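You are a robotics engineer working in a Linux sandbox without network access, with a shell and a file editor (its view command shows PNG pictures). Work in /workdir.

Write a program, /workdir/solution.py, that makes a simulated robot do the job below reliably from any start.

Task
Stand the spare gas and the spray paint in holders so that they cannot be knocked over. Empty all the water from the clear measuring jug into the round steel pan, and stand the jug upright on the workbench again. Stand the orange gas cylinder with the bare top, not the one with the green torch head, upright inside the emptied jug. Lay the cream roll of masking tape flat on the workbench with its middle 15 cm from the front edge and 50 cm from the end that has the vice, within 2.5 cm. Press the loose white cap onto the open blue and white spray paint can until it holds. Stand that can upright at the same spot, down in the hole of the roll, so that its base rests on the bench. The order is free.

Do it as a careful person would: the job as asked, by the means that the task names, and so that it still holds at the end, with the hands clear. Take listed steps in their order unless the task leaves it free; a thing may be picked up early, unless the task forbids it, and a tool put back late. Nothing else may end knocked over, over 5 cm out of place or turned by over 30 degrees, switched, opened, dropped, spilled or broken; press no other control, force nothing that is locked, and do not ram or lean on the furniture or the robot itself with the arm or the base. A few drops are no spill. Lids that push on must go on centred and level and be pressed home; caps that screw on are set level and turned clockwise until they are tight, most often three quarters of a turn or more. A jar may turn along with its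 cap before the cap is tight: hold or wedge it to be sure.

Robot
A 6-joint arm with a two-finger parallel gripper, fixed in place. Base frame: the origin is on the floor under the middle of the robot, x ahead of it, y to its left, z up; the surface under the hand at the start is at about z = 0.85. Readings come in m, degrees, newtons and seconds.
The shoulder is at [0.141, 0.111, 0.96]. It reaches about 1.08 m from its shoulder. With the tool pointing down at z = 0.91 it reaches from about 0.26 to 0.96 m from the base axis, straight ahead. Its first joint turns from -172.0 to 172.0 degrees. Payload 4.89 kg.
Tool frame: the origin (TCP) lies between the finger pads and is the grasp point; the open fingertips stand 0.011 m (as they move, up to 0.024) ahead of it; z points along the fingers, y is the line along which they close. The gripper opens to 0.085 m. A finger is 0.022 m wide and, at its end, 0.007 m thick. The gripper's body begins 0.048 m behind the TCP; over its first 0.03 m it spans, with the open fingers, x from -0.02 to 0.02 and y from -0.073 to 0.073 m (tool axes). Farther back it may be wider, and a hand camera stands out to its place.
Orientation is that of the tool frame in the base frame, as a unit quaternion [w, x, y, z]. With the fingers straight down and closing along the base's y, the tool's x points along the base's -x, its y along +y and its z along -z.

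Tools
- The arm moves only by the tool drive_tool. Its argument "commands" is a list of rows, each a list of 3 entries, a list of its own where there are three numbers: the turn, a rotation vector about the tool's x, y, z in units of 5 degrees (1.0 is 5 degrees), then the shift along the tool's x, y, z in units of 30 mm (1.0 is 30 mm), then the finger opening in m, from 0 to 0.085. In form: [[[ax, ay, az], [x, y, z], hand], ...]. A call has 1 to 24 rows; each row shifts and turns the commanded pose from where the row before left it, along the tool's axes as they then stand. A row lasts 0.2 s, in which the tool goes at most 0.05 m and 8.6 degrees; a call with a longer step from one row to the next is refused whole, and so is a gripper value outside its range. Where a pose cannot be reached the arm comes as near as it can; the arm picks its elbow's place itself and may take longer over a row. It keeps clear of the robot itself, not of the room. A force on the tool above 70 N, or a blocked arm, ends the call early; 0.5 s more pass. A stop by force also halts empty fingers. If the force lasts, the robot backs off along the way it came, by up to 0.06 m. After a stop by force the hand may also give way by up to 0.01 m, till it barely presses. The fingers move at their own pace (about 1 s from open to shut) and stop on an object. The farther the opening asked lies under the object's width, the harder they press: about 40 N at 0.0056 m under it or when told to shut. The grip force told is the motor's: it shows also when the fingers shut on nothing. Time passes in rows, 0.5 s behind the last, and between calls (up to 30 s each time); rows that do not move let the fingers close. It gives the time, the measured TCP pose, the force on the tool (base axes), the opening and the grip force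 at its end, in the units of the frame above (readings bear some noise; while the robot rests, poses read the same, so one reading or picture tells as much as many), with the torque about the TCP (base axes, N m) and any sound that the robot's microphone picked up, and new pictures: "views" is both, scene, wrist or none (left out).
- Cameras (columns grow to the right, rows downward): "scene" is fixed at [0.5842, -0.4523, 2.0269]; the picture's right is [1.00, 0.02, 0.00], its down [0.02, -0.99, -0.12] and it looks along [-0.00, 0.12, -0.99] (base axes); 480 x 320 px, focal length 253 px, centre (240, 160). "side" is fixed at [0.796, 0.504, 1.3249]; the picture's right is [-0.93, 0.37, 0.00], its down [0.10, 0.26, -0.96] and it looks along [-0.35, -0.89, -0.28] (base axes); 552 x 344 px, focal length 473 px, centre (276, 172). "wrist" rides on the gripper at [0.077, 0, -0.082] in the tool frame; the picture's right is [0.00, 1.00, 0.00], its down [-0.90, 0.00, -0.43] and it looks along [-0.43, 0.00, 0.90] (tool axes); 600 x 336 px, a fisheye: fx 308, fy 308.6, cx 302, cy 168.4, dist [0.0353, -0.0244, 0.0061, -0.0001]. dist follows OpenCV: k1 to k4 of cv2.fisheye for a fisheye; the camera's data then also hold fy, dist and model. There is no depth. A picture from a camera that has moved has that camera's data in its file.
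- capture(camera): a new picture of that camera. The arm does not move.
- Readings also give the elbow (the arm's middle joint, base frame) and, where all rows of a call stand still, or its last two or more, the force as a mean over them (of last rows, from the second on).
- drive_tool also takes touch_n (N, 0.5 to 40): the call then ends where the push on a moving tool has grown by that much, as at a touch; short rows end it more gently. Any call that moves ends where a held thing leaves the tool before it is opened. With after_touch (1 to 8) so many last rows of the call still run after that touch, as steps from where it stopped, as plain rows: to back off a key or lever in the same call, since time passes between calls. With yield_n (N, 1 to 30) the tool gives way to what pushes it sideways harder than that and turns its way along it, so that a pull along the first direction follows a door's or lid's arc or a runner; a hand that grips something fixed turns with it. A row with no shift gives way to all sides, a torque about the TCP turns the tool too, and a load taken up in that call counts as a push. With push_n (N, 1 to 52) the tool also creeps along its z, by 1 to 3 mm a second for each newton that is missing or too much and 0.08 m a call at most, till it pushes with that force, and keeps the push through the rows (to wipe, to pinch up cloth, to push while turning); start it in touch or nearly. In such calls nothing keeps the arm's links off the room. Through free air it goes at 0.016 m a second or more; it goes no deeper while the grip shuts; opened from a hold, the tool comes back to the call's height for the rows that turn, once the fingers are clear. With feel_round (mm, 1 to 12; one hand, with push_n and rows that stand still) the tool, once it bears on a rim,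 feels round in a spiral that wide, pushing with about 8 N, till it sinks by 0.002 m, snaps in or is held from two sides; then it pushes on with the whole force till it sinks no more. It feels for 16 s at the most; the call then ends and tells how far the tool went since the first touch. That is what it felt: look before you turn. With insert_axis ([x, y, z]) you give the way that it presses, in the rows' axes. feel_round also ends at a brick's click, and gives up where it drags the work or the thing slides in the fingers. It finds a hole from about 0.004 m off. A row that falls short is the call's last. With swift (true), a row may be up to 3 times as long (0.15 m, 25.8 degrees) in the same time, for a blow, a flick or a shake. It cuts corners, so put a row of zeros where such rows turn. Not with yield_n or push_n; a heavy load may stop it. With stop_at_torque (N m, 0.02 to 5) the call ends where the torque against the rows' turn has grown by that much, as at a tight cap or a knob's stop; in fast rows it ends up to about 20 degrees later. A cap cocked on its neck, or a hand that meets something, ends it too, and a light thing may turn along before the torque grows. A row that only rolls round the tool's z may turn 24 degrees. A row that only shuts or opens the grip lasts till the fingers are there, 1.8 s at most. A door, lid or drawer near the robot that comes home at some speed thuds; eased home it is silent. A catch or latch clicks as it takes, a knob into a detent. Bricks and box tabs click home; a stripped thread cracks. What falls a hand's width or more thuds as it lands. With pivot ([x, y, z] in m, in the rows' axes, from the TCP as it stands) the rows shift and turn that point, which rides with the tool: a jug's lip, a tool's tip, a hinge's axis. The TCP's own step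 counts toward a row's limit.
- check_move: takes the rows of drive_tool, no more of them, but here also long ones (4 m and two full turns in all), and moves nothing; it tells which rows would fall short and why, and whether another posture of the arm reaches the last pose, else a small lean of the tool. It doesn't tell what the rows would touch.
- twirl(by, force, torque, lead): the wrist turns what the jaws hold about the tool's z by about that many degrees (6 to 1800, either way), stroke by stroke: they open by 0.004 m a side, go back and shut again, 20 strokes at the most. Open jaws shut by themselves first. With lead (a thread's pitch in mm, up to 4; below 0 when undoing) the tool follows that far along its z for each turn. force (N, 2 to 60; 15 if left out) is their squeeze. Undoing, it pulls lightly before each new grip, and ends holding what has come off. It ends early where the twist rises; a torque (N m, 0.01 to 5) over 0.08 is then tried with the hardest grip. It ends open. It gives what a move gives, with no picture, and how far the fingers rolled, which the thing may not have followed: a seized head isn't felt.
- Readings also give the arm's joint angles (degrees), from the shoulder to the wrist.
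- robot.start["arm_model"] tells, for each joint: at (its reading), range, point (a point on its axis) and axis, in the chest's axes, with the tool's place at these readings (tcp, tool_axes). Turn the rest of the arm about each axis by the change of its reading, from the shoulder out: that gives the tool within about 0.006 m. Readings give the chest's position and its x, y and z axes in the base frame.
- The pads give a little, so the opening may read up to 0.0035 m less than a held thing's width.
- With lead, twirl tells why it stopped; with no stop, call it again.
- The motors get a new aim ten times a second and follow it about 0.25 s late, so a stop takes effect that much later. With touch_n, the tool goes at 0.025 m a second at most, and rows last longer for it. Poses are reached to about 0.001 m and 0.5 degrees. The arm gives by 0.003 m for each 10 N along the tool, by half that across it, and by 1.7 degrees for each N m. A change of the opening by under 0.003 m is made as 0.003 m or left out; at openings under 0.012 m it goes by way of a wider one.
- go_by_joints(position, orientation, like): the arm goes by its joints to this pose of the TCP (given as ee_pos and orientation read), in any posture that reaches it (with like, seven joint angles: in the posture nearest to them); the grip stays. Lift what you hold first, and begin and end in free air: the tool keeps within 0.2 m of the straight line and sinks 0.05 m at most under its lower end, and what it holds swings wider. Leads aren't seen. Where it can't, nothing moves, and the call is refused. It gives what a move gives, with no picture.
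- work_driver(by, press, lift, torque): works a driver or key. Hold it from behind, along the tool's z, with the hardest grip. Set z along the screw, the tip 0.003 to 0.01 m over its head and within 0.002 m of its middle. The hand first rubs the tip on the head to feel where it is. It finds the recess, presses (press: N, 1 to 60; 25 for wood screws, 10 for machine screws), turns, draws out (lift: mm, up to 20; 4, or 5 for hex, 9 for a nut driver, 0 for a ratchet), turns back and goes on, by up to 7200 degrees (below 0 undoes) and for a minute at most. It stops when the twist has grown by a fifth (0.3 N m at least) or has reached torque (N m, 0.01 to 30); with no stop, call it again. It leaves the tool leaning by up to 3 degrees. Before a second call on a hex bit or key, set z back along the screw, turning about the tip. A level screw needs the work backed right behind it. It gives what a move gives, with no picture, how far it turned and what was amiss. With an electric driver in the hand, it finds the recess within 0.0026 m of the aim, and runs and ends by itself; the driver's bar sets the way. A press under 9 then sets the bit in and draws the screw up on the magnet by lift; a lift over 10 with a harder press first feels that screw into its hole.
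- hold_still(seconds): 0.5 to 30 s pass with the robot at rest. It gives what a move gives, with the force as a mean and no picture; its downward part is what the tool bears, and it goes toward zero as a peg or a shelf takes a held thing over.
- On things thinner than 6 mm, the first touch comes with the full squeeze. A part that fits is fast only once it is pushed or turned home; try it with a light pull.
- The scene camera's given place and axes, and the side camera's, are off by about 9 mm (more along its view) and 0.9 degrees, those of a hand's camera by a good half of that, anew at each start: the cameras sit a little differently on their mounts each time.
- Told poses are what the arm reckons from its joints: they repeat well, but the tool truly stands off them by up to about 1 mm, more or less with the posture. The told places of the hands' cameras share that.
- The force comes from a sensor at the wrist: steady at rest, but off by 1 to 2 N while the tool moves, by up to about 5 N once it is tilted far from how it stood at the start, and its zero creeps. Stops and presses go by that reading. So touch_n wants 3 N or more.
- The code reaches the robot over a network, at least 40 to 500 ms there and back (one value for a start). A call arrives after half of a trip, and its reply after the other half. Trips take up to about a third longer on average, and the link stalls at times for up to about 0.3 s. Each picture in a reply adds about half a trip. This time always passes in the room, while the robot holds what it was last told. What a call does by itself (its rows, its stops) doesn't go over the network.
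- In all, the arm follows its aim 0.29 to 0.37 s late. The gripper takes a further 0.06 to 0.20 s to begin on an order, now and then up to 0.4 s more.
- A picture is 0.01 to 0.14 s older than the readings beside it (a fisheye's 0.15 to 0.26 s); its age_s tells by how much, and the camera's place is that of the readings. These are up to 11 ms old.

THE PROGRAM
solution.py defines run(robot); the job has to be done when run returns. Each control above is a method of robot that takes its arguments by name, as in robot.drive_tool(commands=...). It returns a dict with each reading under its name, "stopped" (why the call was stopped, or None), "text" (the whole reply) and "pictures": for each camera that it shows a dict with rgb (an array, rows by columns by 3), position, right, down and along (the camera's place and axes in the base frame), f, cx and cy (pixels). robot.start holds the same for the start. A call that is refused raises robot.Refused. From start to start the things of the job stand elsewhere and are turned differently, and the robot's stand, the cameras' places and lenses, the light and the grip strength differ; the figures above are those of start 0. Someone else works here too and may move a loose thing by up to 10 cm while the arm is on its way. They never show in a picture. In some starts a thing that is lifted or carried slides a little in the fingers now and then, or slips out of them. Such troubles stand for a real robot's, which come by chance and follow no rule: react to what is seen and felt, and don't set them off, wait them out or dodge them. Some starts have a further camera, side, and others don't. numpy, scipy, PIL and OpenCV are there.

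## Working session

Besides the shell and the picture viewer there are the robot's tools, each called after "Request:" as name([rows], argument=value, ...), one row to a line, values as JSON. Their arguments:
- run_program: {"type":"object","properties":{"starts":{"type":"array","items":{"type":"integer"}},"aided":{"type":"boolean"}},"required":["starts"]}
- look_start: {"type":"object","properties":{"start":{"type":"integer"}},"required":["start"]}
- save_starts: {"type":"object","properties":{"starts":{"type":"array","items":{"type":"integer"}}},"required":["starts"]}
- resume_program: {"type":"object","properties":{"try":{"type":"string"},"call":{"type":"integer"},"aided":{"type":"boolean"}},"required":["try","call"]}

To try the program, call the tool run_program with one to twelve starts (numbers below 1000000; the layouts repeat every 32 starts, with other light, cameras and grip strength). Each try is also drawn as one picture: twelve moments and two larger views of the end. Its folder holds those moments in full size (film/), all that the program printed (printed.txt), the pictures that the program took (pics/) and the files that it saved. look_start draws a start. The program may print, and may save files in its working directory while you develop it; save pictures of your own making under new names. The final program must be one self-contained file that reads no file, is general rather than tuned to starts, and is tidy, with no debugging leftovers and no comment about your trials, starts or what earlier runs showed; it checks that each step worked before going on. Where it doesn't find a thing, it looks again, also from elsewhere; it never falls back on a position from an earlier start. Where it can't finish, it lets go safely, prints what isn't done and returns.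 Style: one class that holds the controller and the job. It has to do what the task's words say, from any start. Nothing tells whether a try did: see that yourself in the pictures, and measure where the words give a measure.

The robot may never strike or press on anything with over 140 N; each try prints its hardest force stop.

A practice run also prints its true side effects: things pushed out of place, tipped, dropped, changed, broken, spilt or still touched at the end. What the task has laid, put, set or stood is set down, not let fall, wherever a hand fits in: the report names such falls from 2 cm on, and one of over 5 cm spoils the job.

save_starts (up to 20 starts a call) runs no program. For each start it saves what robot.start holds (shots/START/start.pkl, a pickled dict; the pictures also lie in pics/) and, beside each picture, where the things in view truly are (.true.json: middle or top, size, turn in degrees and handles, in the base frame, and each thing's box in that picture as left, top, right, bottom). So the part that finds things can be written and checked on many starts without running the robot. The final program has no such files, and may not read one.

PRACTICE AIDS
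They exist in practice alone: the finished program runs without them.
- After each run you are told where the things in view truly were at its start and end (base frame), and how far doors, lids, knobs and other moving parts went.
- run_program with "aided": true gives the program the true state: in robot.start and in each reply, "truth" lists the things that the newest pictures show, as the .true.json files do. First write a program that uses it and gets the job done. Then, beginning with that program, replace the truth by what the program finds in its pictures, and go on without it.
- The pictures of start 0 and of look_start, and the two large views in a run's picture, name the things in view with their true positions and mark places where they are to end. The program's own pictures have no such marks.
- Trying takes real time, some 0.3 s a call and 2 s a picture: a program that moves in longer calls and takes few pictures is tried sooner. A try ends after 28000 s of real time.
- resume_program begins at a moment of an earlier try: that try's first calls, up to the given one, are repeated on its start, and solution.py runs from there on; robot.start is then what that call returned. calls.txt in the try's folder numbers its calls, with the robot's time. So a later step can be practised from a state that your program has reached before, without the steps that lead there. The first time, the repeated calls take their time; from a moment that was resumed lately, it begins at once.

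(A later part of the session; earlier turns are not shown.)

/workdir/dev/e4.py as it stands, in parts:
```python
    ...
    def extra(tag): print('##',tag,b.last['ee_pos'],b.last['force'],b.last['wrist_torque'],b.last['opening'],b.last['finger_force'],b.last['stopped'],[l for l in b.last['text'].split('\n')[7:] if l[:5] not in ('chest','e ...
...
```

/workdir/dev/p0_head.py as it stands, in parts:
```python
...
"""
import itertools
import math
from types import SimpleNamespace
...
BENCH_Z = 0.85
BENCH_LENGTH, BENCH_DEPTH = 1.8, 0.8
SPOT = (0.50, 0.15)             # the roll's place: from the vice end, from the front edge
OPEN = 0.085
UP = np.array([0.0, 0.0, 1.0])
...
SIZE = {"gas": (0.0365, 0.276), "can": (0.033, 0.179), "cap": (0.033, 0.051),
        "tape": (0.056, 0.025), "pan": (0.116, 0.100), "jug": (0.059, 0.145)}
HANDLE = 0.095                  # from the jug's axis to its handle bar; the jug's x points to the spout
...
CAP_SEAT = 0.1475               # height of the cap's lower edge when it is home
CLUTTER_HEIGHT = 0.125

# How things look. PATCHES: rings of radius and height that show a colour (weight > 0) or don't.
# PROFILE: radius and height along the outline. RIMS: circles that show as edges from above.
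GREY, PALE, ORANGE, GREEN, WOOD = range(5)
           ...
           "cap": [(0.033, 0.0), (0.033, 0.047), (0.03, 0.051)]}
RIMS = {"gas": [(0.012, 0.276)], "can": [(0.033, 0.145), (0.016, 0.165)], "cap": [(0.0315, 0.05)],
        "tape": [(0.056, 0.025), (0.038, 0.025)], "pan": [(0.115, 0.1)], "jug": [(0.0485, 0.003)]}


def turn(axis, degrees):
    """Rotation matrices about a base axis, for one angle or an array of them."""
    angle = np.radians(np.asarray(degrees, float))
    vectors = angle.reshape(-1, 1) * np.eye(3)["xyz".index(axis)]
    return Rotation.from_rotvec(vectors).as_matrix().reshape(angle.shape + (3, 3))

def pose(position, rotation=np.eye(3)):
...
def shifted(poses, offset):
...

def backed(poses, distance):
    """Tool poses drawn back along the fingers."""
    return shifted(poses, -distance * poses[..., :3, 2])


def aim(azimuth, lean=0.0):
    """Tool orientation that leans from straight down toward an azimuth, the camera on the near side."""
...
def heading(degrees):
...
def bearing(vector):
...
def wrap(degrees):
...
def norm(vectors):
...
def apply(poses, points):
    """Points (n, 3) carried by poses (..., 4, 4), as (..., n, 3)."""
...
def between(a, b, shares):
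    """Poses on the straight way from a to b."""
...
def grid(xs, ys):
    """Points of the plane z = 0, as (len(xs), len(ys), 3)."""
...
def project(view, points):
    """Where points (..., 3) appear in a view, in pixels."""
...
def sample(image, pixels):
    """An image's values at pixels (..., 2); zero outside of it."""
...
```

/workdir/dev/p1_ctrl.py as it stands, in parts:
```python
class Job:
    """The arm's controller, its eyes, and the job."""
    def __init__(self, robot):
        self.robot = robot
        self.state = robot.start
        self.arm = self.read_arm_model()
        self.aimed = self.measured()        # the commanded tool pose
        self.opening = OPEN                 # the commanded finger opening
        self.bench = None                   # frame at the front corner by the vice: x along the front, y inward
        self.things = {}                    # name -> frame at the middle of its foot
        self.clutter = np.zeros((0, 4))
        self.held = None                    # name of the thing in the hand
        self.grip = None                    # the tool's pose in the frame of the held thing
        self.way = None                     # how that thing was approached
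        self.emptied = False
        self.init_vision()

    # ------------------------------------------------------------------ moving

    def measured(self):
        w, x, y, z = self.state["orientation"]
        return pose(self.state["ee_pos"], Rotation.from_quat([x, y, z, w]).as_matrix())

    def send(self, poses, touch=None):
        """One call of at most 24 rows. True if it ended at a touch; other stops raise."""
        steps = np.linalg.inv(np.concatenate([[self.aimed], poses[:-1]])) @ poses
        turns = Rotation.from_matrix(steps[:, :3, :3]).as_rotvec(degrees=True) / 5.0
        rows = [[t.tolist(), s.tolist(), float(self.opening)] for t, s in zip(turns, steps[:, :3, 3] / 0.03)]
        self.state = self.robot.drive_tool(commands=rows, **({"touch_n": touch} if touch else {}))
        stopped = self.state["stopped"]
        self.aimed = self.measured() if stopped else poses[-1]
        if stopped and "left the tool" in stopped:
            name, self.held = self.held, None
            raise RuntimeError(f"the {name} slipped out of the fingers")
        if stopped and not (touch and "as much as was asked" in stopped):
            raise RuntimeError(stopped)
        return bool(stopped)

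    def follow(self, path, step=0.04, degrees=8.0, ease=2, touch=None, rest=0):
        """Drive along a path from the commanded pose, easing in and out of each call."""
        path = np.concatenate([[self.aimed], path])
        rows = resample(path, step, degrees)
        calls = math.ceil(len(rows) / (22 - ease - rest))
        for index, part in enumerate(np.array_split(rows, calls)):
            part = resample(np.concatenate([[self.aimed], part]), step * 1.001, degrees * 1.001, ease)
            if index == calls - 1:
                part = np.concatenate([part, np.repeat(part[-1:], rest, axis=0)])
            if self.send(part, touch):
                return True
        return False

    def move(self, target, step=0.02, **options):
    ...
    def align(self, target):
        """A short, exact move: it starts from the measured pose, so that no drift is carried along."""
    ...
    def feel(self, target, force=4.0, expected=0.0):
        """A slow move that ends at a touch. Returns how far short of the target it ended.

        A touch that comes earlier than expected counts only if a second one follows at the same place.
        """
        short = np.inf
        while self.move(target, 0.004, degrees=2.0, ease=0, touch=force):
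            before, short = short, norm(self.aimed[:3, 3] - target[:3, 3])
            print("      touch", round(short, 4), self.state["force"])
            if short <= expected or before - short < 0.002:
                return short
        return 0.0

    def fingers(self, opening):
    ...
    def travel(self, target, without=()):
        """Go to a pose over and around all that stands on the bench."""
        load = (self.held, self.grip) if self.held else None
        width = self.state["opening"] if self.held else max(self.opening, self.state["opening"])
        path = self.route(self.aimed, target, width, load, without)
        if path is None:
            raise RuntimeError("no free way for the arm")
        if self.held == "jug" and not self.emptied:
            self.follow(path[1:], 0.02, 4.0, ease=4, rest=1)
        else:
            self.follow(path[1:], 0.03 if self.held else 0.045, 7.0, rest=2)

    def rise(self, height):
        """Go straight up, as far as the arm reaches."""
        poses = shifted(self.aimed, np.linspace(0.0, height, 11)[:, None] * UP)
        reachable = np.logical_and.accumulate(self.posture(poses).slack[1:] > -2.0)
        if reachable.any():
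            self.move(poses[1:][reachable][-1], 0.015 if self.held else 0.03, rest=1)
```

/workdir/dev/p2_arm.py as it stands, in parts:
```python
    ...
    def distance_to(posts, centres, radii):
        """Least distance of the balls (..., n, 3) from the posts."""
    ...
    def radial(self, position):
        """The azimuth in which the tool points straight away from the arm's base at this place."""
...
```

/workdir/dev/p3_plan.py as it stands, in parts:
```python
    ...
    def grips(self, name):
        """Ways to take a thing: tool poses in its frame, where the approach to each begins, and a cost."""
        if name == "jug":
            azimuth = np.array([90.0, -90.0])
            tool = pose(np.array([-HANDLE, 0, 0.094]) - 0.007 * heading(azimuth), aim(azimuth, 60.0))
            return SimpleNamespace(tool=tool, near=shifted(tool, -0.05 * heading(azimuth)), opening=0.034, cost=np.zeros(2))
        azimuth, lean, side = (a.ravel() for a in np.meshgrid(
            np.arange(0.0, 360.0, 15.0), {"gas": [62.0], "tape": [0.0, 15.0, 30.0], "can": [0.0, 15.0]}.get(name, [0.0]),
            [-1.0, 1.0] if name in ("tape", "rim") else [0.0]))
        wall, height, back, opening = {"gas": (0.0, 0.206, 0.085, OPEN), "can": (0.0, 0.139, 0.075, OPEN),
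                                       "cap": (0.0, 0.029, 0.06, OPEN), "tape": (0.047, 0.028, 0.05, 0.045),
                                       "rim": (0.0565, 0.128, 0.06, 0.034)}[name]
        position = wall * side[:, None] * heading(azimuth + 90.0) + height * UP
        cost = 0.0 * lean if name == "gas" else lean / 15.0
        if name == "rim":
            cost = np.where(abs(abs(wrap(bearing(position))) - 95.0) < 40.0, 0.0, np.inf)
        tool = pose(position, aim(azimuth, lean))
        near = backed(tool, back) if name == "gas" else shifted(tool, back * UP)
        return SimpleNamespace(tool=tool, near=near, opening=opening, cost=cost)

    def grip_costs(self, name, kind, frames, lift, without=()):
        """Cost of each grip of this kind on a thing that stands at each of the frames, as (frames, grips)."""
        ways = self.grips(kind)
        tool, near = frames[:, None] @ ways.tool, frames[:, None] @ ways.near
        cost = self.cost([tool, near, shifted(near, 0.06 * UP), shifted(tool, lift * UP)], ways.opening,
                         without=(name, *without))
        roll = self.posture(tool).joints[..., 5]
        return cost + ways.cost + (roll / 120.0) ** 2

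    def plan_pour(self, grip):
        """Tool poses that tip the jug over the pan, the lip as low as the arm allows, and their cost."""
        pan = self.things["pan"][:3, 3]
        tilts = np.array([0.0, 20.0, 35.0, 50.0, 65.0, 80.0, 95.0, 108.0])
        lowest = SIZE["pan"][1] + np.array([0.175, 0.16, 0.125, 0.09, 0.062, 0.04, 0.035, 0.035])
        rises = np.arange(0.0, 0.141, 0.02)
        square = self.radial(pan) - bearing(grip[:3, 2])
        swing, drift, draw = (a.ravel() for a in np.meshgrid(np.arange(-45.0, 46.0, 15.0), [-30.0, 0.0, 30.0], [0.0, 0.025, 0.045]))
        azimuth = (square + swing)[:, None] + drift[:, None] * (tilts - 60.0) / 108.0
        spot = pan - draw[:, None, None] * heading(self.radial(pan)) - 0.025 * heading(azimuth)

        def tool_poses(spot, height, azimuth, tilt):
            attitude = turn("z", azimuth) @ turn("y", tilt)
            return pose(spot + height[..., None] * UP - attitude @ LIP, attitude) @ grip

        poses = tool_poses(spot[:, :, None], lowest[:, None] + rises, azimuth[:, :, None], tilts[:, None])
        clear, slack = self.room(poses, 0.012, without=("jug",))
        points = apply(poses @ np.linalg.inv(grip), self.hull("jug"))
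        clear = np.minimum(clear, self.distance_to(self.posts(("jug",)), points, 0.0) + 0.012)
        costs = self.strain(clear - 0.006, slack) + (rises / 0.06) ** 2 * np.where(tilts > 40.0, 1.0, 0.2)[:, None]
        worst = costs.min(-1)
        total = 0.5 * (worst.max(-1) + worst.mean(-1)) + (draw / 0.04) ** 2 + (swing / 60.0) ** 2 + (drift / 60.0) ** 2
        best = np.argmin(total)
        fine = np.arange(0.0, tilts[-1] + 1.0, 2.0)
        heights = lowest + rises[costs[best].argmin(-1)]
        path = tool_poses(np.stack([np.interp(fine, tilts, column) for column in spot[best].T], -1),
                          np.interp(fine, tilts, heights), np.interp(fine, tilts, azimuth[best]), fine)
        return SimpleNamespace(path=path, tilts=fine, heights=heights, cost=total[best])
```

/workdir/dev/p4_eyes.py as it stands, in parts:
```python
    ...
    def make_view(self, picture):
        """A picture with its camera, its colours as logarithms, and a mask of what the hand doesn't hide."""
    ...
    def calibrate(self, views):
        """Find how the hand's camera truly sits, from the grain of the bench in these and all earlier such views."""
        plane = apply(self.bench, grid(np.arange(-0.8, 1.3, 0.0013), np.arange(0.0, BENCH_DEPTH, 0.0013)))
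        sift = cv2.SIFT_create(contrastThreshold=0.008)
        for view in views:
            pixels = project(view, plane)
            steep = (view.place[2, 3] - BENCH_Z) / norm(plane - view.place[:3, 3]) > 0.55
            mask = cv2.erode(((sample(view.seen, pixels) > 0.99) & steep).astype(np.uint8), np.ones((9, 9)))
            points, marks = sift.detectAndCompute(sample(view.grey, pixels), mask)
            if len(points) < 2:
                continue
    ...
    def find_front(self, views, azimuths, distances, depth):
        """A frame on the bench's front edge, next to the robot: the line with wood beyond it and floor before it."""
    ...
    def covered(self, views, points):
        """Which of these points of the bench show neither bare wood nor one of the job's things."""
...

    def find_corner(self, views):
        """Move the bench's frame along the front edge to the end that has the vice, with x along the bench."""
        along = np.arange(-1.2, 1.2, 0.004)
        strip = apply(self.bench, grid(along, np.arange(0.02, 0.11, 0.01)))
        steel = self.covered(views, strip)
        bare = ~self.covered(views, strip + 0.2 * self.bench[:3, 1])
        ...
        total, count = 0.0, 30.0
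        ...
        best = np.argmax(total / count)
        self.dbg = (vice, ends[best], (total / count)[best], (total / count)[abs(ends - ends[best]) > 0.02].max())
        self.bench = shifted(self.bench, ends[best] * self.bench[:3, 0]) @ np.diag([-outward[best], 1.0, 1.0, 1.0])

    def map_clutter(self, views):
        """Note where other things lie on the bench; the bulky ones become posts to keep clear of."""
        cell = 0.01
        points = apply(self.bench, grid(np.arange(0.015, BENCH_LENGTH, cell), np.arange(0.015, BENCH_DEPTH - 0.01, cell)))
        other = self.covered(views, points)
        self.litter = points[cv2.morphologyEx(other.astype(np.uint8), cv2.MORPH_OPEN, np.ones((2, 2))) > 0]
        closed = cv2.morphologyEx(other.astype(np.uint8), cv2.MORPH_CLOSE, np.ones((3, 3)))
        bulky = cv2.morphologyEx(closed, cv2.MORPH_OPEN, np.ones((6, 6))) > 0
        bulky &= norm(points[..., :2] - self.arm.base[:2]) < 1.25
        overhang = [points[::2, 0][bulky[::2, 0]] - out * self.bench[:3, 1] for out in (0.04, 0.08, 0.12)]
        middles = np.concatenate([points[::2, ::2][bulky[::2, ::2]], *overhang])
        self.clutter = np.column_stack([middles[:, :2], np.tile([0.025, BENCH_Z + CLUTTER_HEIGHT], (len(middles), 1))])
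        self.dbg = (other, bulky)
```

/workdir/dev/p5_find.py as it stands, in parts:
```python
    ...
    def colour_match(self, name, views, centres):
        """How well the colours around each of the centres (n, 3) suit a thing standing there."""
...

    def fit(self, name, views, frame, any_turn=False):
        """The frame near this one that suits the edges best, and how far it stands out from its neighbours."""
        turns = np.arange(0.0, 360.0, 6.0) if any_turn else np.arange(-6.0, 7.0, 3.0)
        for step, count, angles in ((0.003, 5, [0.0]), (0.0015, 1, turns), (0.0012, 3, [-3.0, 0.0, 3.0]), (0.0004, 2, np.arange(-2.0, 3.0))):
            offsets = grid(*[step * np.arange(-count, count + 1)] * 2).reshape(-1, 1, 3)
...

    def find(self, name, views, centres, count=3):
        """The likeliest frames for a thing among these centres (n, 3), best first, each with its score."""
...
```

```bash
cd /workdir/dev; python3 - <<'E'
p=open('p0_head.py').read()
p=p.replace('''RIMS = {"gas"''','''RIMS = {"gas"''').replace('''        "tape": [(0.056, 0.025), (0.038, 0.025)], "pan": [(0.115, 0.1)], "jug": [(0.0485, 0.003)]}
''','''        "tape": [(0.056, 0.025), (0.038, 0.025)], "pan": [(0.115, 0.1)], "jug": [(0.0485, 0.003)]}
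CLEAR_EDGES = {"pan": 0.5, "gas": 0.6, "tape": 0.7, "cap": 0.8, "jug": 0.33, "can": 0.48}   # least score of a find
MAY_TOUCH = {"gas": ("jug",), "jug": ("gas",), "can": ("tape", "cap"), "tape": ("can", "cap"), "cap": ("can", "tape"), "pan": ()}

# Views over the bench: along the front edge from the robot, inward, distance, slant, turn.
ROUND = [(-0.48, 0.24, 0.52, 10, 0), (-0.25, 0.44, 0.55, 20, -50), (0.0, 0.17, 0.5, 5, 0),
         (0.05, 0.5, 0.55, 22, 0), (0.3, 0.44, 0.55, 20, 50), (0.45, 0.17, 0.5, 5, 0)]
''')
p=p.replace("import itertools\n","import collections\nimport itertools\n").replace("CLUTTER_HEIGHT = 0.125\n","CLUTTER_HEIGHT = 0.125\nTRIES = 5                       # for each part of the job\n",1)
open('p0_head.py','w').write(p)

p=open('p1_ctrl.py').read()
a=p.index('        self.bench = None'); b=p.index('    # ------------------------------------------------------------------ moving')
p=p[:a]+'''        self.mount = np.eye(4)              # the hand's camera as it truly sits, in the frame told for it
        self.grains, self.matches = [], []  # marks on the bench in each view, and those seen twice
        self.wood = {}                      # the bench's colour in the hand's camera (True) and the fixed one
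        self.front = None                   # frame on the front edge next to the robot: y inward
        self.bench = None                   # frame at the front corner by the vice: x along the front, y inward
        self.things = {}                    # name -> frame at the middle of its foot
        self.clutter = np.zeros((0, 4))     # other bulky things, as posts
        self.litter = np.zeros((0, 3))      # points of the bench that aren't bare
        self.held = None                    # name of the thing in the hand
        self.grip = None                    # the tool's pose in the frame of the held thing
        self.way = None                     # how the last thing was approached
        self.tare = 0.0                     # the load read before it was gripped
        self.missed = []                    # tool poses at which a grip came to nothing
        self.emptied = self.capped = False

'''+p[b:]
a=p.index('        stopped = self.state["stopped"]'); b=p.index('    def follow(')
p=p[:a]+'''        stopped, short = self.state["stopped"], "out of reach" in self.state["text"]
        self.aimed = self.measured() if stopped or short else poses[-1]
        if stopped and "left the tool" in stopped and self.held:
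            name, self.held = self.held, None
            self.things[name] = self.standing(self.aimed @ np.linalg.inv(self.grip))
            raise RuntimeError(f"the {name} slipped out of the fingers")
        if short or stopped and not (touch and "as much as was asked" in stopped):
            raise RuntimeError(stopped or "the arm fell short of a pose")
        return bool(stopped)

'''+p[b:]
p=p.replace('''            print("      touch", round(short, 4), self.state["force"])
''','')
p=p.replace('''self.follow(path[1:], 0.03 if self.held else 0.045, 7.0, rest=2)''','''self.follow(path[1:], 0.022 if self.held else 0.045, 7.0, rest=2)''')
p=p.replace("self.standing(","upright(")
open('p1_ctrl.py','w').write(p)

p=open('p0_head.py').read()
p=p.replace('''def backed(''','''def upright(frame, height=0.0):
    """The frame of a thing that stands plumb under this one, at a height above the bench."""
    return pose([frame[0, 3], frame[1, 3], BENCH_Z + height], turn("z", bearing(frame[:3, 0])))


def backed(''')
open('p0_head.py','w').write(p)

p=open('p4_eyes.py').read()
a=p.index('    def map_clutter(')
p=p[:a]+'''    def map_clutter(self, views):
        """Note where other things lie on the bench; the bulky ones become posts to keep clear of."""
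        cell, overhang = 0.01, 12
        points = apply(self.bench, grid(np.arange(0.015, BENCH_LENGTH, cell), np.arange(0.015 - overhang * cell, BENCH_DEPTH - 0.01, cell)))
        other = self.covered(views, points[:, overhang:]).astype(np.uint8)
        self.litter = points[:, overhang:][cv2.morphologyEx(other, cv2.MORPH_OPEN, np.ones((3, 3))) > 0]
        bulky = cv2.morphologyEx(cv2.morphologyEx(other, cv2.MORPH_CLOSE, np.ones((3, 3))), cv2.MORPH_OPEN, np.ones((7, 7)))
        bulky = np.pad(bulky, ((0, 0), (overhang, 0)), "edge") * (norm(points[..., :2] - self.arm.base[:2]) < 1.25)
        depth = cell * cv2.distanceTransform(np.pad(bulky, 1), cv2.DIST_L2, 5)[1:-1, 1:-1].ravel()
        points, posts = points.reshape(-1, 3), []
        while depth.any():
            middle, radius = points[np.argmax(depth)], depth.max() + 0.02
            posts.append([middle[0], middle[1], radius, BENCH_Z + CLUTTER_HEIGHT])
            depth = depth * (norm(points - middle) > radius)
        self.clutter = np.reshape(posts, (-1, 4))

'''
p=p.replace('''        self.dbg = (vice, ends[best], (total / count)[best], (total / count)[abs(ends - ends[best]) > 0.02].max())
''','''        if (total / count)[best] < 0.8:
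            raise RuntimeError("can't make out the bench's end by the vice")
''')
p=p.replace('''        """Move the bench's frame along the front edge to the end that has the vice, with x along the bench."""''','''        """The frame at the front corner of the end that has the vice, with x along the bench."""''')
a=p.index('    def find_corner('); b=p.index('    def map_clutter(')
seg=p[a:b].replace('self.bench = shifted(self.bench,','return shifted(self.bench,').replace('self.bench','self.front')
p=p[:a]+seg+p[b:]
p=p.replace("plane = apply(self.bench, grid(np.arange(-0.8, 1.3, 0.0013)","plane = apply(self.front, grid(np.arange(-0.8, 0.8, 0.0013)")
open('p4_eyes.py','w').write(p)

p=open('p5_find.py').read()
a=p.index('    def find(')
p=p[:a]+'''    def find(self, name, views, centres, likely=()):
        """The frame of a thing that stands near one of the centres (n, 3), or None if the views don't show it."""
        others = self.posts((name, *MAY_TOUCH[name]))
        colour = self.colour_match(name, views, centres)
        colour[self.distance_to(others, centres[:, None], 0.0) < -0.02] = -np.inf
        starts = list(likely)
        for _ in range(6):
            starts.append(centres[np.argmax(colour)])
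            colour[norm(centres - starts[-1]) < 0.022] = -np.inf
        best, most = None, -np.inf
        for start in starts:
            frame, edge = self.fit(name, views, pose(start))
            score = self.colour_match(name, views, frame[None, :3, 3])[0]
            if edge > CLEAR_EDGES[name] and score > 0.0 and edge + score > most:
                best, most = frame, edge + score
        return best

    def find_near(self, name, views):
        """Look for a thing around its last place: on the bench, or on what it may have come to stand on."""
        last = self.things[name][:3, 3]
        centres = [upright(self.things[name])[:3, 3] + grid(*[np.arange(-0.132, 0.133, 0.006)] * 2).reshape(-1, 3)]
        for top, under, height, reach in (("can", "tape", 0.025, 0.06), ("cap", "tape", 0.025, 0.06), ("cap", "can", CAP_SEAT, 0.013)):
            if name == top and self.apart(top, under) < 0.15:
                centres.append(self.things[under][:3, 3] + height * UP + grid(*[np.arange(-reach, reach, 0.006)] * 2).reshape(-1, 3))
        return self.find(name, views, np.concatenate(centres), [last])

    def find_anywhere(self, names, views):
        centres = apply(self.front, grid(np.arange(-1.0, 1.0, 0.01), np.arange(0.03, BENCH_DEPTH - 0.02, 0.01)).reshape(-1, 3))
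        for name in names:
            frame = self.find(name, views, centres[norm(centres[:, :2] - self.arm.base[:2]) < 1.2])
            if frame is not None:
                self.things[name] = frame

    def apart(self, a, b):
        """Level distance between two things as last seen; infinite if one of them wasn't found."""
        if a not in self.things or b not in self.things:
            return np.inf
        return norm(self.things[a][:2, 3] - self.things[b][:2, 3])

    # ------------------------------------------------------------------ looking about

    def look(self, camera="wrist"):
        return self.make_view(self.robot.capture(camera=camera)["pictures"][camera])

    def look_at(self, target, distance, slant, turned):
        """A view of a point, from the place within reach that comes nearest to this distance and direction."""
        more, flatter, aside = (a.ravel() for a in np.meshgrid(
            [0.0, 0.05, 0.1, 0.2], [0.0, 8.0, 16.0, 26.0, 36.0, -10.0], np.arange(-180.0, 180.0, 15.0)))
        attitude = aim(self.radial(target) + turned + aside, slant + flatter - 25.6)
        camera = target - (distance + more)[:, None] * (attitude @ [-0.432, 0.0, 0.902])
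        poses = pose(camera - attitude @ [0.077, 0.0, -0.082], attitude)
        cost = self.cost([poses], OPEN) + more / 0.06 + abs(flatter) / 12.0 + abs(aside) / 40.0
        if not np.isfinite(cost.min()):
            raise RuntimeError("the camera can't be brought to a place")
        self.opening = OPEN
        self.travel(poses[np.argmin(cost)])
        return self.look()

    def look_round(self):
        """Views from high up of all the bench within reach; each round looks from other places."""
        other = self.rounds % 3
        self.rounds += 1
        return [self.look_at(apply(self.front, [[along * (1.0, 1.3, 0.75)[other], inward, 0.0]])[0], distance, slant,
                             turned + (0.0, -40.0, 40.0)[other]) for along, inward, distance, slant, turned in ROUND]

    def survey(self):
        """Find the bench, the things of the job, and what else lies about."""
        first = [self.look("scene"), self.look()]
        self.front = self.find_front(first, np.arange(-180.0, 180.0, 3.0), np.arange(-0.03, 0.85, 0.01), 0.15)
        views = self.look_round()
        self.calibrate(views)
        inward = self.front[:3, 1]
        over = [view for view in views if (view.place[:3, 3] - self.front[:3, 3]) @ inward > 0.06] or views
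        self.front = self.find_front(over, bearing(inward) + np.arange(-15.0, 15.0, 0.2),
                                     (self.front[:3, 3] - self.arm.base) @ inward + np.arange(-0.1, 0.1, 0.001), 0.006)
        points = apply(self.front, grid(np.arange(-0.4, 0.6, 0.01), np.arange(0.05, 0.7, 0.01)))
        for group in (views, first[:1]):
            pixels = [project(view, points) for view in group]
            self.wood[group[0].on_hand] = np.median(np.concatenate(
                [sample(view.tone, at)[sample(view.seen, at) > 0.99] for view, at in zip(group, pixels)]), axis=0)
        self.find_anywhere(CLEAR_EDGES, views)
        self.bench = self.find_corner(views)
        self.map_clutter(views)

    def locate(self, name):
        """Find a thing exactly, from close above; if it isn't where it was, search the whole bench."""
        for _ in range(4):
            if name not in self.things:
                self.rise(BENCH_Z + 0.4 - self.aimed[2, 3])
                self.find_anywhere([name], self.look_round())
                if name not in self.things:
                    continue
            last = self.things[name]
            radius, height = SIZE[name]
            views = [self.look_at(last[:3, 3] + height * UP, max(0.22, 3.0 * radius), 10.0, turned)
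                     for turned in ((-45.0, 45.0) if name == "jug" else (0.0,))]
            self.calibrate(views)
            frame = self.find_near(name, views)
            if frame is None:
                del self.things[name]
                continue
            self.things[name] = frame
            if norm(frame[:3, 3] - last[:3, 3]) < 0.035:
                return views
        raise RuntimeError(f"can't find the {name} standing on the bench")

    def stays(self, name, leeway, exact=True):
        """Whether the hand's camera shows a thing where it was. An exact view also mends its place."""
        frame = self.find_near(name, [self.look()])
        if frame is None:
            return False
        near = norm(frame[:3, 3] - self.things[name][:3, 3]) < leeway
        if exact or not near:
            self.things[name] = frame
        return near

'''
p=p.replace("def fit(self, name, views, frame, any_turn=False):","def fit(self, name, views, frame):")
p=p.replace('''        turns = np.arange(0.0, 360.0, 6.0) if any_turn else np.arange(-6.0, 7.0, 3.0)
''','''        turns = np.arange(0.0, 360.0, 4.0)
''')
open('p5_find.py','w').write(p)
p=open('p1_ctrl.py').read()
p=p.replace("        self.wood = {} ","        self.rounds = 0                     # how often it has looked over the whole bench\n        self.wood = {} ")
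p=p.replace('''        if reachable.any():''','''        if height > 0.01 and reachable.any():''')
open('p1_ctrl.py','w').write(p)
p=open('p3_plan.py').read()
p=p.replace("np.array([0.175, 0.16, 0.125, 0.09, 0.062, 0.04, 0.035, 0.035])","np.array([0.195, 0.175, 0.135, 0.095, 0.065, 0.045, 0.04, 0.04])")
open('p3_plan.py','w').write(p)
E
cat > p6_job.py <<'E'
    # ------------------------------------------------------------------ taking and setting down

    def spot(self):
        """The frame of the place where the roll belongs."""
        return pose(apply(self.bench, [[*SPOT, 0.0]])[0])

    def off_spot(self, name):
        return norm(self.things[name][:2, 3] - self.spot()[:2, 3]) if name in self.things else np.inf

    def free_places(self, name, margin):
        """Bare points of the bench where a thing has room, away from the edges and from the roll's place."""
        points = apply(self.bench, grid(np.arange(0.12, BENCH_LENGTH - 0.1, 0.03), np.arange(0.12, BENCH_DEPTH - 0.1, 0.03)).reshape(-1, 3))
        reach = norm(points[:, :2] - self.arm.base[:2])
        radius = SIZE[name][0]
        free = self.distance_to(self.posts((name,)), points[:, None], radius) > margin
        free &= (norm(points[:, None] - self.litter) > radius + 0.01).all(1)
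        free &= (reach > 0.42) & (reach < 0.82) & (norm(points - self.spot()[:3, 3]) > radius + 0.15)
        if not free.any():
            raise RuntimeError(f"no room to stand the {name}")
        return points[free]

    def jug_places(self):
        """Frames in which the jug has room to stand, and how far each is from where it stood."""
        frames = pose(self.free_places("jug", 0.04)[:, None], turn("z", np.arange(0.0, 360.0, 20.0))).reshape(-1, 4, 4)
        handles = apply(frames, [[-HANDLE, 0, 0.02]])
        room = (self.distance_to(self.posts(("jug",)), handles, 0.0) > 0.04) & (norm(handles[:, 0] - self.spot()[:3, 3]) > 0.17)
        if not room.any():
            raise RuntimeError("no room to stand the jug")
        return frames[room], norm(frames[room, :3, 3] - self.things["jug"][:3, 3])

    def approach(self, name, kind, further):
        """Bring the open hand before a thing, following it if it is moved. Returns which grip was chosen."""
        ways = self.grips(kind)
        for _ in range(4):
            frame = self.things[name]
            costs = self.grip_costs(name, kind, frame[None])[0] + further
            for missed in self.missed:
                costs = costs + 2.0 * (abs(frame @ ways.tool - missed).max((1, 2)) < 0.1)
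            index = np.argmin(costs)
            if not np.isfinite(costs[index]):
                raise RuntimeError(f"no room to grip the {name}")
            self.opening = ways.opening
            self.travel(shifted(frame @ ways.near[index], 0.06 * UP))
            if name == "jug":
                return index
            if self.stays(name, 0.02, exact=name != "gas"):
                self.align(self.things[name] @ ways.near[index])
                if self.stays(name, 0.012, exact=name != "gas"):
                    return index
            self.locate(name)
        raise RuntimeError(f"the {name} doesn't stay where it was seen")

    def take(self, name, kind, further):
        """Grip a thing and lift it a little. `further` is what each way to grip it will cost later on."""
        ways, index = self.grips(kind), self.approach(name, kind, further)
        frame = self.things[name]
        tool, near = frame @ ways.tool[index], frame @ ways.near[index]
        self.way = SimpleNamespace(back=np.linalg.inv(tool) @ near, opening=ways.opening, kind=kind, index=index)
        self.missed.append(tool)
        self.align(near)
        if kind == "jug":
            short = self.feel(between(near, tool, [0.72])[0], 5.0)
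            if not short:
                self.fingers(0.019)
                short = self.feel(tool, 7.0, 0.005)
        else:
            short = self.feel(tool, 5.0, 0.005)
        if short > 0.005:
            self.opening = ways.opening
            self.move(near, 0.01)
            raise RuntimeError(f"the fingers met something on their way to the {name}")
        self.tare = self.weigh()
        self.fingers(0.0)
        if abs(self.state["opening"] - ways.width) > 0.0042 or self.state["opening"] < 0.0015:
            raise RuntimeError(f"the fingers didn't close on the {name}")
        self.missed.pop()
        self.held, self.grip = name, np.linalg.inv(frame) @ self.measured()
        self.move(shifted(self.aimed, 0.04 * UP), 0.008, rest=1)

    def let_go(self):
        """Open the fingers and draw them back the way they came."""
        self.held = None
        away = self.aimed @ self.way.back
        if self.way.kind == "jug":
            self.fingers(0.019)
            self.move(between(self.aimed, away, [0.35])[0], 0.005, ease=0)
        self.fingers(self.way.opening)
        self.move(away, 0.01, rest=2)

    def carry(self, frame, height=0.04, without=()):
        """Bring the held thing over a place."""
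        self.travel(shifted(frame @ self.grip, height * UP), without)

    def set_down(self, frame, leeway=0.035):
        """Lower the held thing into its place till it stands, and let go; not if it is stopped well above it."""
        target = frame @ self.grip
        above = shifted(target, (self.aimed[2, 3] - target[2, 3]) * UP)
        self.align(above)
        if self.feel(shifted(target, -0.012 * UP), 4.0, 0.02) - 0.012 > leeway:
            self.move(above, 0.01)
            raise RuntimeError(f"the {self.held} met something on its way down")
        self.things[self.held] = upright(self.measured() @ np.linalg.inv(self.grip), frame[2, 3] - BENCH_Z)
        self.let_go()

    def take_for(self, name, kind, frames, extra, without=()):
        """Take a thing so that it can be stood in one of these frames. Returns the handiest of them."""
        costs = self.grip_costs(name, kind, frames, without) + extra[:, None]
        self.take(name, kind, costs.min(0))
        return frames[np.argmin(costs[:, self.way.index])]

    def shift(self, name, kind, frames, extra):
        frame = self.take_for(name, kind, frames, extra)
        self.carry(frame)
        self.set_down(frame)

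    @staticmethod
    def turned(frame, dislike=1.0):
        """The same place in all turns about the vertical, with a cost for turning."""
        angles = np.arange(-180.0, 180.0, 15.0)
        return pose(frame[:3, 3], turn("z", angles)), dislike * (angles / 180.0) ** 2

    # ------------------------------------------------------------------ the parts of the job

    def empty_jug(self):
        """Take the jug by its handle, turning it first if the handle is out of reach, pour, and stand it again."""
        self.locate("pan")
        self.locate("jug")
        if not self.emptied:
            pan_seen = self.find_near("pan", [self.look("scene")])
            pours = np.array([self.plan_pour(tool).cost for tool in self.grips("jug").tool])
            if not np.isfinite(pours).any():
                raise RuntimeError("the arm can't pour into the pan where it stands")
            further = 0.5 * (pours - pours.min())
            if (self.grip_costs("jug", "jug", self.things["jug"][None]) + further).min() > 1.3 + len(self.missed):
                frames, distance = self.jug_places()
                cost = (self.grip_costs("jug", "jug", frames) + further).min(1) + 4.0 * distance
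                order = np.argsort(cost)[:40]
                self.shift("jug", "rim", frames[order], 2.0 * cost[order])
                self.locate("jug")
            self.take("jug", "jug", further)
            self.pour(pan_seen)
            self.stand_jug()

    def pour(self, pan_seen):
        """Tip the held jug over the pan till it weighs what an empty jug does."""
        for _ in range(4):
            plan = self.plan_pour(self.grip)
            if not np.isfinite(plan.cost):
                raise RuntimeError("the arm can't pour into the pan where it stands")
            self.travel(plan.path[0])
            pan_now = None if pan_seen is None else self.find_near("pan", [self.look("scene")])
            if pan_now is not None and norm(pan_now[:3, 3] - pan_seen[:3, 3]) > 0.015:
                self.things["pan"], pan_seen = shifted(self.things["pan"], pan_now[:3, 3] - pan_seen[:3, 3]), pan_now
                continue
            self.follow(plan.path[plan.tilts <= 30.0], 0.012, 3.0, ease=3)
            self.follow(plan.path[plan.tilts > 30.0], 0.005, 1.2, ease=1)
            self.state = self.robot.hold_still(seconds=4.0)
            self.follow(plan.path[::-1], 0.02, 5.0)
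            if self.weigh() - self.tare < JUG_WEIGHT + 1.8:
                self.emptied = True
                return
        raise RuntimeError("the jug didn't come empty")

    def stand_jug(self):
        """Stand the jug near its old place, where the gas cylinder can be lowered into it."""
        frames, distance = self.jug_places()
        cost = self.grip_costs("jug", "jug", frames)[:, self.way.index] + 4.0 * distance
        order = np.argsort(cost)[:40]
        for_gas = self.grip_costs("gas", "gas", pose(frames[order, :3, 3]), ("jug",)).min(1)
        frame = frames[order[np.argmin(cost[order] + np.minimum(for_gas, 20.0))]]
        self.carry(frame)
        self.set_down(frame)

    def stand_gas(self):
        self.locate("jug")
        self.locate("gas")
        frame = self.take_for("gas", "gas", *self.turned(upright(self.things["jug"], 0.004)))
        self.carry(frame, SIZE["jug"][1] + 0.035)
        self.set_down(frame)
        self.check_gas()

    def check_gas(self):
        """See where the cylinder stands, and whether the jug's rim is around it."""
        views = self.locate("gas")
        frame, edge = self.fit("jug", views, upright(self.things["gas"]))
        if edge > 0.25:
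            self.things["jug"] = frame
        else:
            self.locate("jug")

    def lay_tape(self):
        """Move aside what stands on the roll or in its place, and lay the roll there."""
        self.locate("tape")
        for name in ("can", "cap"):
            if min(self.off_spot(name), self.apart(name, "tape") + 0.02) < SIZE[name][0] + SIZE["tape"][0] + 0.012:
                self.locate(name)
                points = self.free_places(name, 0.05)
                distance = norm(points - self.things[name][:3, 3])
                order = np.argsort(distance)[:25]
                self.shift(name, name, pose(points[order]), 5.0 * distance[order])
        self.shift("tape", "tape", *self.turned(self.spot()))
        self.locate("tape")

    def stand_can(self):
        self.locate("can")
        frame = self.take_for("can", "can", *self.turned(self.things["tape"]), ("tape",))
        self.carry(frame, 0.055)
        if not self.stays("tape", 0.01) and self.off_spot("tape") > ON_SPOT:
            raise RuntimeError("the roll is no longer in its place")
        self.set_down(pose(self.things["tape"][:3, 3], frame[:3, :3]), 0.018)
        if not self.stays("can", 0.005, exact=False):
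            self.locate("can")

    def press_cap(self):
        """Set the cap on the can, press till it snaps, and try it with a light pull."""
        if self.missed or "can" not in self.things:
            self.locate("can")
        self.locate("cap")
        frame = self.take_for("cap", "cap", *self.turned(shifted(self.things["can"], CAP_SEAT * UP), 8.0), ("can",))
        self.carry(frame, 0.05)
        if self.apart("can", "tape") < 0.01 and not self.stays("tape", 0.008, exact=False):
            self.missed.append(self.aimed)
            raise RuntimeError("the can is no longer where it was stood")
        target = frame @ self.grip
        self.align(shifted(target, 0.045 * UP))
        self.feel(shifted(target, -0.01 * UP), 5.0, 0.014)
        snapped = False
        for _ in range(12):
            self.move(shifted(self.aimed, -0.003 * UP), 0.001, ease=0, rest=2)
            push = self.state["force"][2] + self.tare
            if snapped or push > 32.0:
                break
            snapped = "snap" in self.state["text"]
        self.move(shifted(self.aimed, (0.01 + 0.0003 * push) * UP), 0.003, ease=0, rest=2)
        if self.weigh() - self.tare < CAN_WEIGHT / 2:
            self.move(shifted(self.aimed, 0.06 * UP), 0.01)
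            self.missed.append(target)
            raise RuntimeError("the cap doesn't hold")
        self.capped, self.things["cap"] = True, frame
        self.feel(shifted(self.aimed, -0.025 * UP), 4.0, 0.019)
        self.let_go()

    def inspect(self):
        """A last look at all that was stood and laid."""
        if self.capped:
            self.locate("cap")
            self.capped = self.things["cap"][2, 3] > BENCH_Z + 0.1
            if self.capped:
                self.things["can"] = upright(self.things["cap"], self.things["can"][2, 3] - BENCH_Z)
        if "tape" in self.things and not self.stays("tape", 0.01):
            self.locate("tape")
        if self.apart("gas", "jug") < IN_JUG:
            self.check_gas()

    # ------------------------------------------------------------------ the whole job

    def parts(self):
        """The parts of the job: their words, whether they hold as last seen, whether they can be begun, and how."""
        if self.bench is None:
            return [("find the bench and its things", False, True, self.survey)]
        laid = self.off_spot("tape") < ON_SPOT
        stood = self.apart("can", "tape") < 0.011 and self.things["can"][2, 3] < BENCH_Z + 0.01
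        return [("empty the jug into the pan and stand it upright", self.emptied and "jug" in self.things, True, self.empty_jug),
                ("stand the gas cylinder in the jug", self.apart("gas", "jug") < IN_JUG, self.emptied, self.stand_gas),
                ("lay the roll of tape in its place", laid, not self.capped, self.lay_tape),
                ("stand the can in the roll", stood, laid and not self.capped, self.stand_can),
                ("press the cap onto the can", self.capped, True, self.press_cap)]

    def attempt(self, step):
        """Do one step. If it goes wrong, say so and get the hand free."""
        try:
            step()
            return True
        except (RuntimeError, KeyError, self.robot.Refused) as trouble:
            print(f"Trouble: {trouble}")
            return False

    def put_back(self):
        """Stand the held thing where it was taken from."""
        frame = self.things[self.held]
        self.carry(frame, 0.045)
        self.set_down(frame)

    def put_aside(self):
        """Stand the held thing on the nearest free place."""
        points = self.free_places(self.held, 0.02)
        frames = pose(points, (self.aimed @ np.linalg.inv(self.grip))[:3, :3])
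        frames = np.array([upright(frame) for frame in frames])
        cost = self.cost([frames @ self.grip], self.state["opening"]) + 10.0 * norm(points[:, :2] - self.aimed[:2, 3])
        self.things[self.held] = frames[np.argmin(cost)]
        self.put_back()

    def put_here(self):
        """Lower the held thing till something bears it, and let go."""
        self.feel(shifted(self.aimed, (BENCH_Z - 0.01 - (self.aimed @ np.linalg.inv(self.grip))[2, 3]) * UP))
        self.things[self.held] = upright(self.aimed @ np.linalg.inv(self.grip))
        self.let_go()

    def recover(self):
        """Empty the hand safely, and see where the last thing handled has got to."""
        name = self.held or self.way and self.way.name
        for put in (self.put_back, self.put_aside, self.put_here):
            if self.held:
                self.attempt(put)
        if self.opening == 0.0 and not self.held:
            self.attempt(self.let_go)
        if name in self.things and not self.held:
            self.attempt(lambda: self.locate(name))

    def run(self):
        tries, inspected = collections.Counter(), False
        while not self.held:
            due = [(words, step) for words, done, ready, step in self.parts() if not done and ready and tries[words] < TRIES]
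            if due:
                tries[due[0][0]] += 1
                inspected = False
                if self.attempt(due[0][1]):
                    self.missed.clear()
                else:
                    self.recover()
            elif inspected:
                break
            else:
                self.attempt(self.inspect)
                inspected = True
        if not self.held:
            self.attempt(lambda: self.rise(BENCH_Z + 0.42 - self.aimed[2, 3]))
        left = [words for words, done, _, _ in self.parts() if not done]
        print("Not done: " + "; ".join(left) + "." if left else "The job is done.")


def run(robot):
    Job(robot).run()
E
python3 - <<'E'
p=open('/workdir/dev/p6_job.py').read()
p=p.replace("opening=ways.opening, kind=kind, index=index)","opening=ways.opening, name=name, kind=kind, index=index)")
open('/workdir/dev/p6_job.py','w').write(p)
p=open('/workdir/dev/p0_head.py').read()
p=p.replace("CLUTTER_HEIGHT = 0.125\n","CLUTTER_HEIGHT = 0.125\nJUG_WEIGHT, CAN_WEIGHT = 1.5, 4.5       # newtons\nON_SPOT, IN_JUG = 0.015, 0.025  # how far the roll may be from its place, the cylinder from the jug's axis\n",1)
open('/workdir/dev/p0_head.py','w').write(p)
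p=open('/workdir/dev/p3_plan.py').read()
p=p.replace("opening=0.034, cost=np.zeros(2))","opening=0.034,\n                                   width=0.0105, lift=0.12, cost=np.zeros(2))")
a=p.index('        wall, height, back, opening = '); b=p.index('        position = wall')
p=p[:a]+'''        wall, height, back, opening, width = {
            "gas": (0.0, 0.206, 0.085, OPEN, 0.070), "can": (0.0, 0.139, 0.075, OPEN, 0.066),
            "cap": (0.0, 0.029, 0.06, OPEN, 0.066), "tape": (0.047, 0.028, 0.05, 0.045, 0.019),
            "rim": (0.0565, 0.128, 0.06, 0.034, 0.005)}[name]
'''+p[b:]
p=p.replace("return SimpleNamespace(tool=tool, near=near, opening=opening, cost=cost)","return SimpleNamespace(tool=tool, near=near, opening=opening, width=width, lift=0.18 if name == \"gas\" else 0.06, cost=cost)")
p=p.replace("def grip_costs(self, name, kind, frames, lift, without=()):","def grip_costs(self, name, kind, frames, without=()):").replace("shifted(tool, lift * UP)","shifted(tool, ways.lift * UP)")
p=p.replace('''        tool, near = frames[:, None] @ ways.tool''','''        if name == "cap" and self.apart("cap", "can") < 0.02:
            without = ("can",)
        tool, near = frames[:, None] @ ways.tool''')
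open('/workdir/dev/p3_plan.py','w').write(p)
E
cat > p9_dev.py <<'E'


NAMES = {'gas cylinder':'gas','masking tape':'tape','quench pan':'pan','spray can':'can','lid':'cap','measuring jug':'jug'}
def run(robot):
    import pickle, sys, traceback, time, inspect
    out = open('out.txt', 'w'); real = sys.stdout; sys.stdout = out
    job = Job(robot); log = []; truth = {}
    cap0 = robot.capture
    def look(camera="wrist"):
        rep = cap0(camera=camera)
        for t in rep.get("truth", []): truth[t["name"]] = t
        tag = "/".join([f.function for f in inspect.stack()[1:6] if f.function not in ("look_at", "<listcomp>", "attempt", "run", "<lambda>")][:3])
        log.append(dict(tag=tag, cam=camera, pic=rep["pictures"][camera], T=job.measured(), opening=job.state["opening"], held=job.held, grip=job.grip, truth=dict(truth), seen=[t["name"] for t in rep.get("truth", [])], t=job.state["t"], emptied=job.emptied, things=dict(job.things), mount=job.mount, wood=dict(job.wood), front=job.front, bench=job.bench, clutter=job.clutter))
        return job.make_view(rep["pictures"][camera])
    job.look = look
    find0 = job.find
    def find(name, views, centres, likely=()):
        f = find0(name, views, centres, likely); s = f"   [{len(log)-1}] {job.state['t']} {log[-1]['tag']} {name} "
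        if f is None: s += "NOT FOUND"
        else:
            s += f"{np.round(f[:3,3],4).tolist()} e{job.fit(name, views, f)[1]:.2f} c{job.colour_match(name, views, f[None,:3,3])[0]:.2f}"
            t = truth.get({v: k for k, v in NAMES.items()}[name])
            if t:
                c = np.array(t["centre"]) - (0.0155 * heading(t["yaw"]) if name == "jug" else 0)
                s += f" err {1000*norm(c[:2]-f[:2,3]):.1f}" + (f" yaw {wrap(bearing(f[:3,0])-t['yaw']-180):.0f}" if name == "jug" else "") + (f" TILT {t['tilt']}" if t["tilt"] > 3 else "")
        print(s); return f
    job.find = find
    feel0 = job.feel
    def feel(target, force=4.0, expected=0.0):
        r = feel0(target, force, expected)
        if r: print(f"      feel {job.held} short {r:.4f} {job.state['force']}")
        return r
    job.feel = feel
    weigh0 = job.weigh
    def weigh():
        w = weigh0()
        if job.held: print(f"      weigh {job.held} {w - job.tare:.1f} grip {job.state['finger_force']}")
        return w
    job.weigh = weigh
    send0 = job.send
    def send(poses, touch=None):
        try: return send0(poses, touch)
        finally:
            h = [l for l in job.state["text"].split("\n") if l.startswith("heard") or "out of reach" in l]
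            if h: print("      ", job.state["t"], h, job.state["force"])
    job.send = send
    try:
        job.run()
        if job.bench is not None: print("spot", job.spot()[:2, 3].round(4), "posts", len(job.clutter), "cpu", round(time.process_time()))
    except Exception:
        traceback.print_exc(file=out)
    finally:
        sys.stdout = real; out.close()
        pickle.dump(log, open('log.pkl', 'wb'))
E
cat > build.sh <<'E'
#!/bin/sh
# build.sh dev | final
cd /workdir/dev
cat p0_head.py p1_ctrl.py p2_arm.py p3_plan.py p4_eyes.py p5_find.py p6_job.py > ../solution.py
[ "$1" = dev ] && cat p9_dev.py >> ../solution.py
python3 -c "import ast;ast.parse(open('/workdir/solution.py').read())"; wc -l ../solution.py
E
chmod +x build.sh; ./build.sh dev
```

```text
1246 ../solution.py
```

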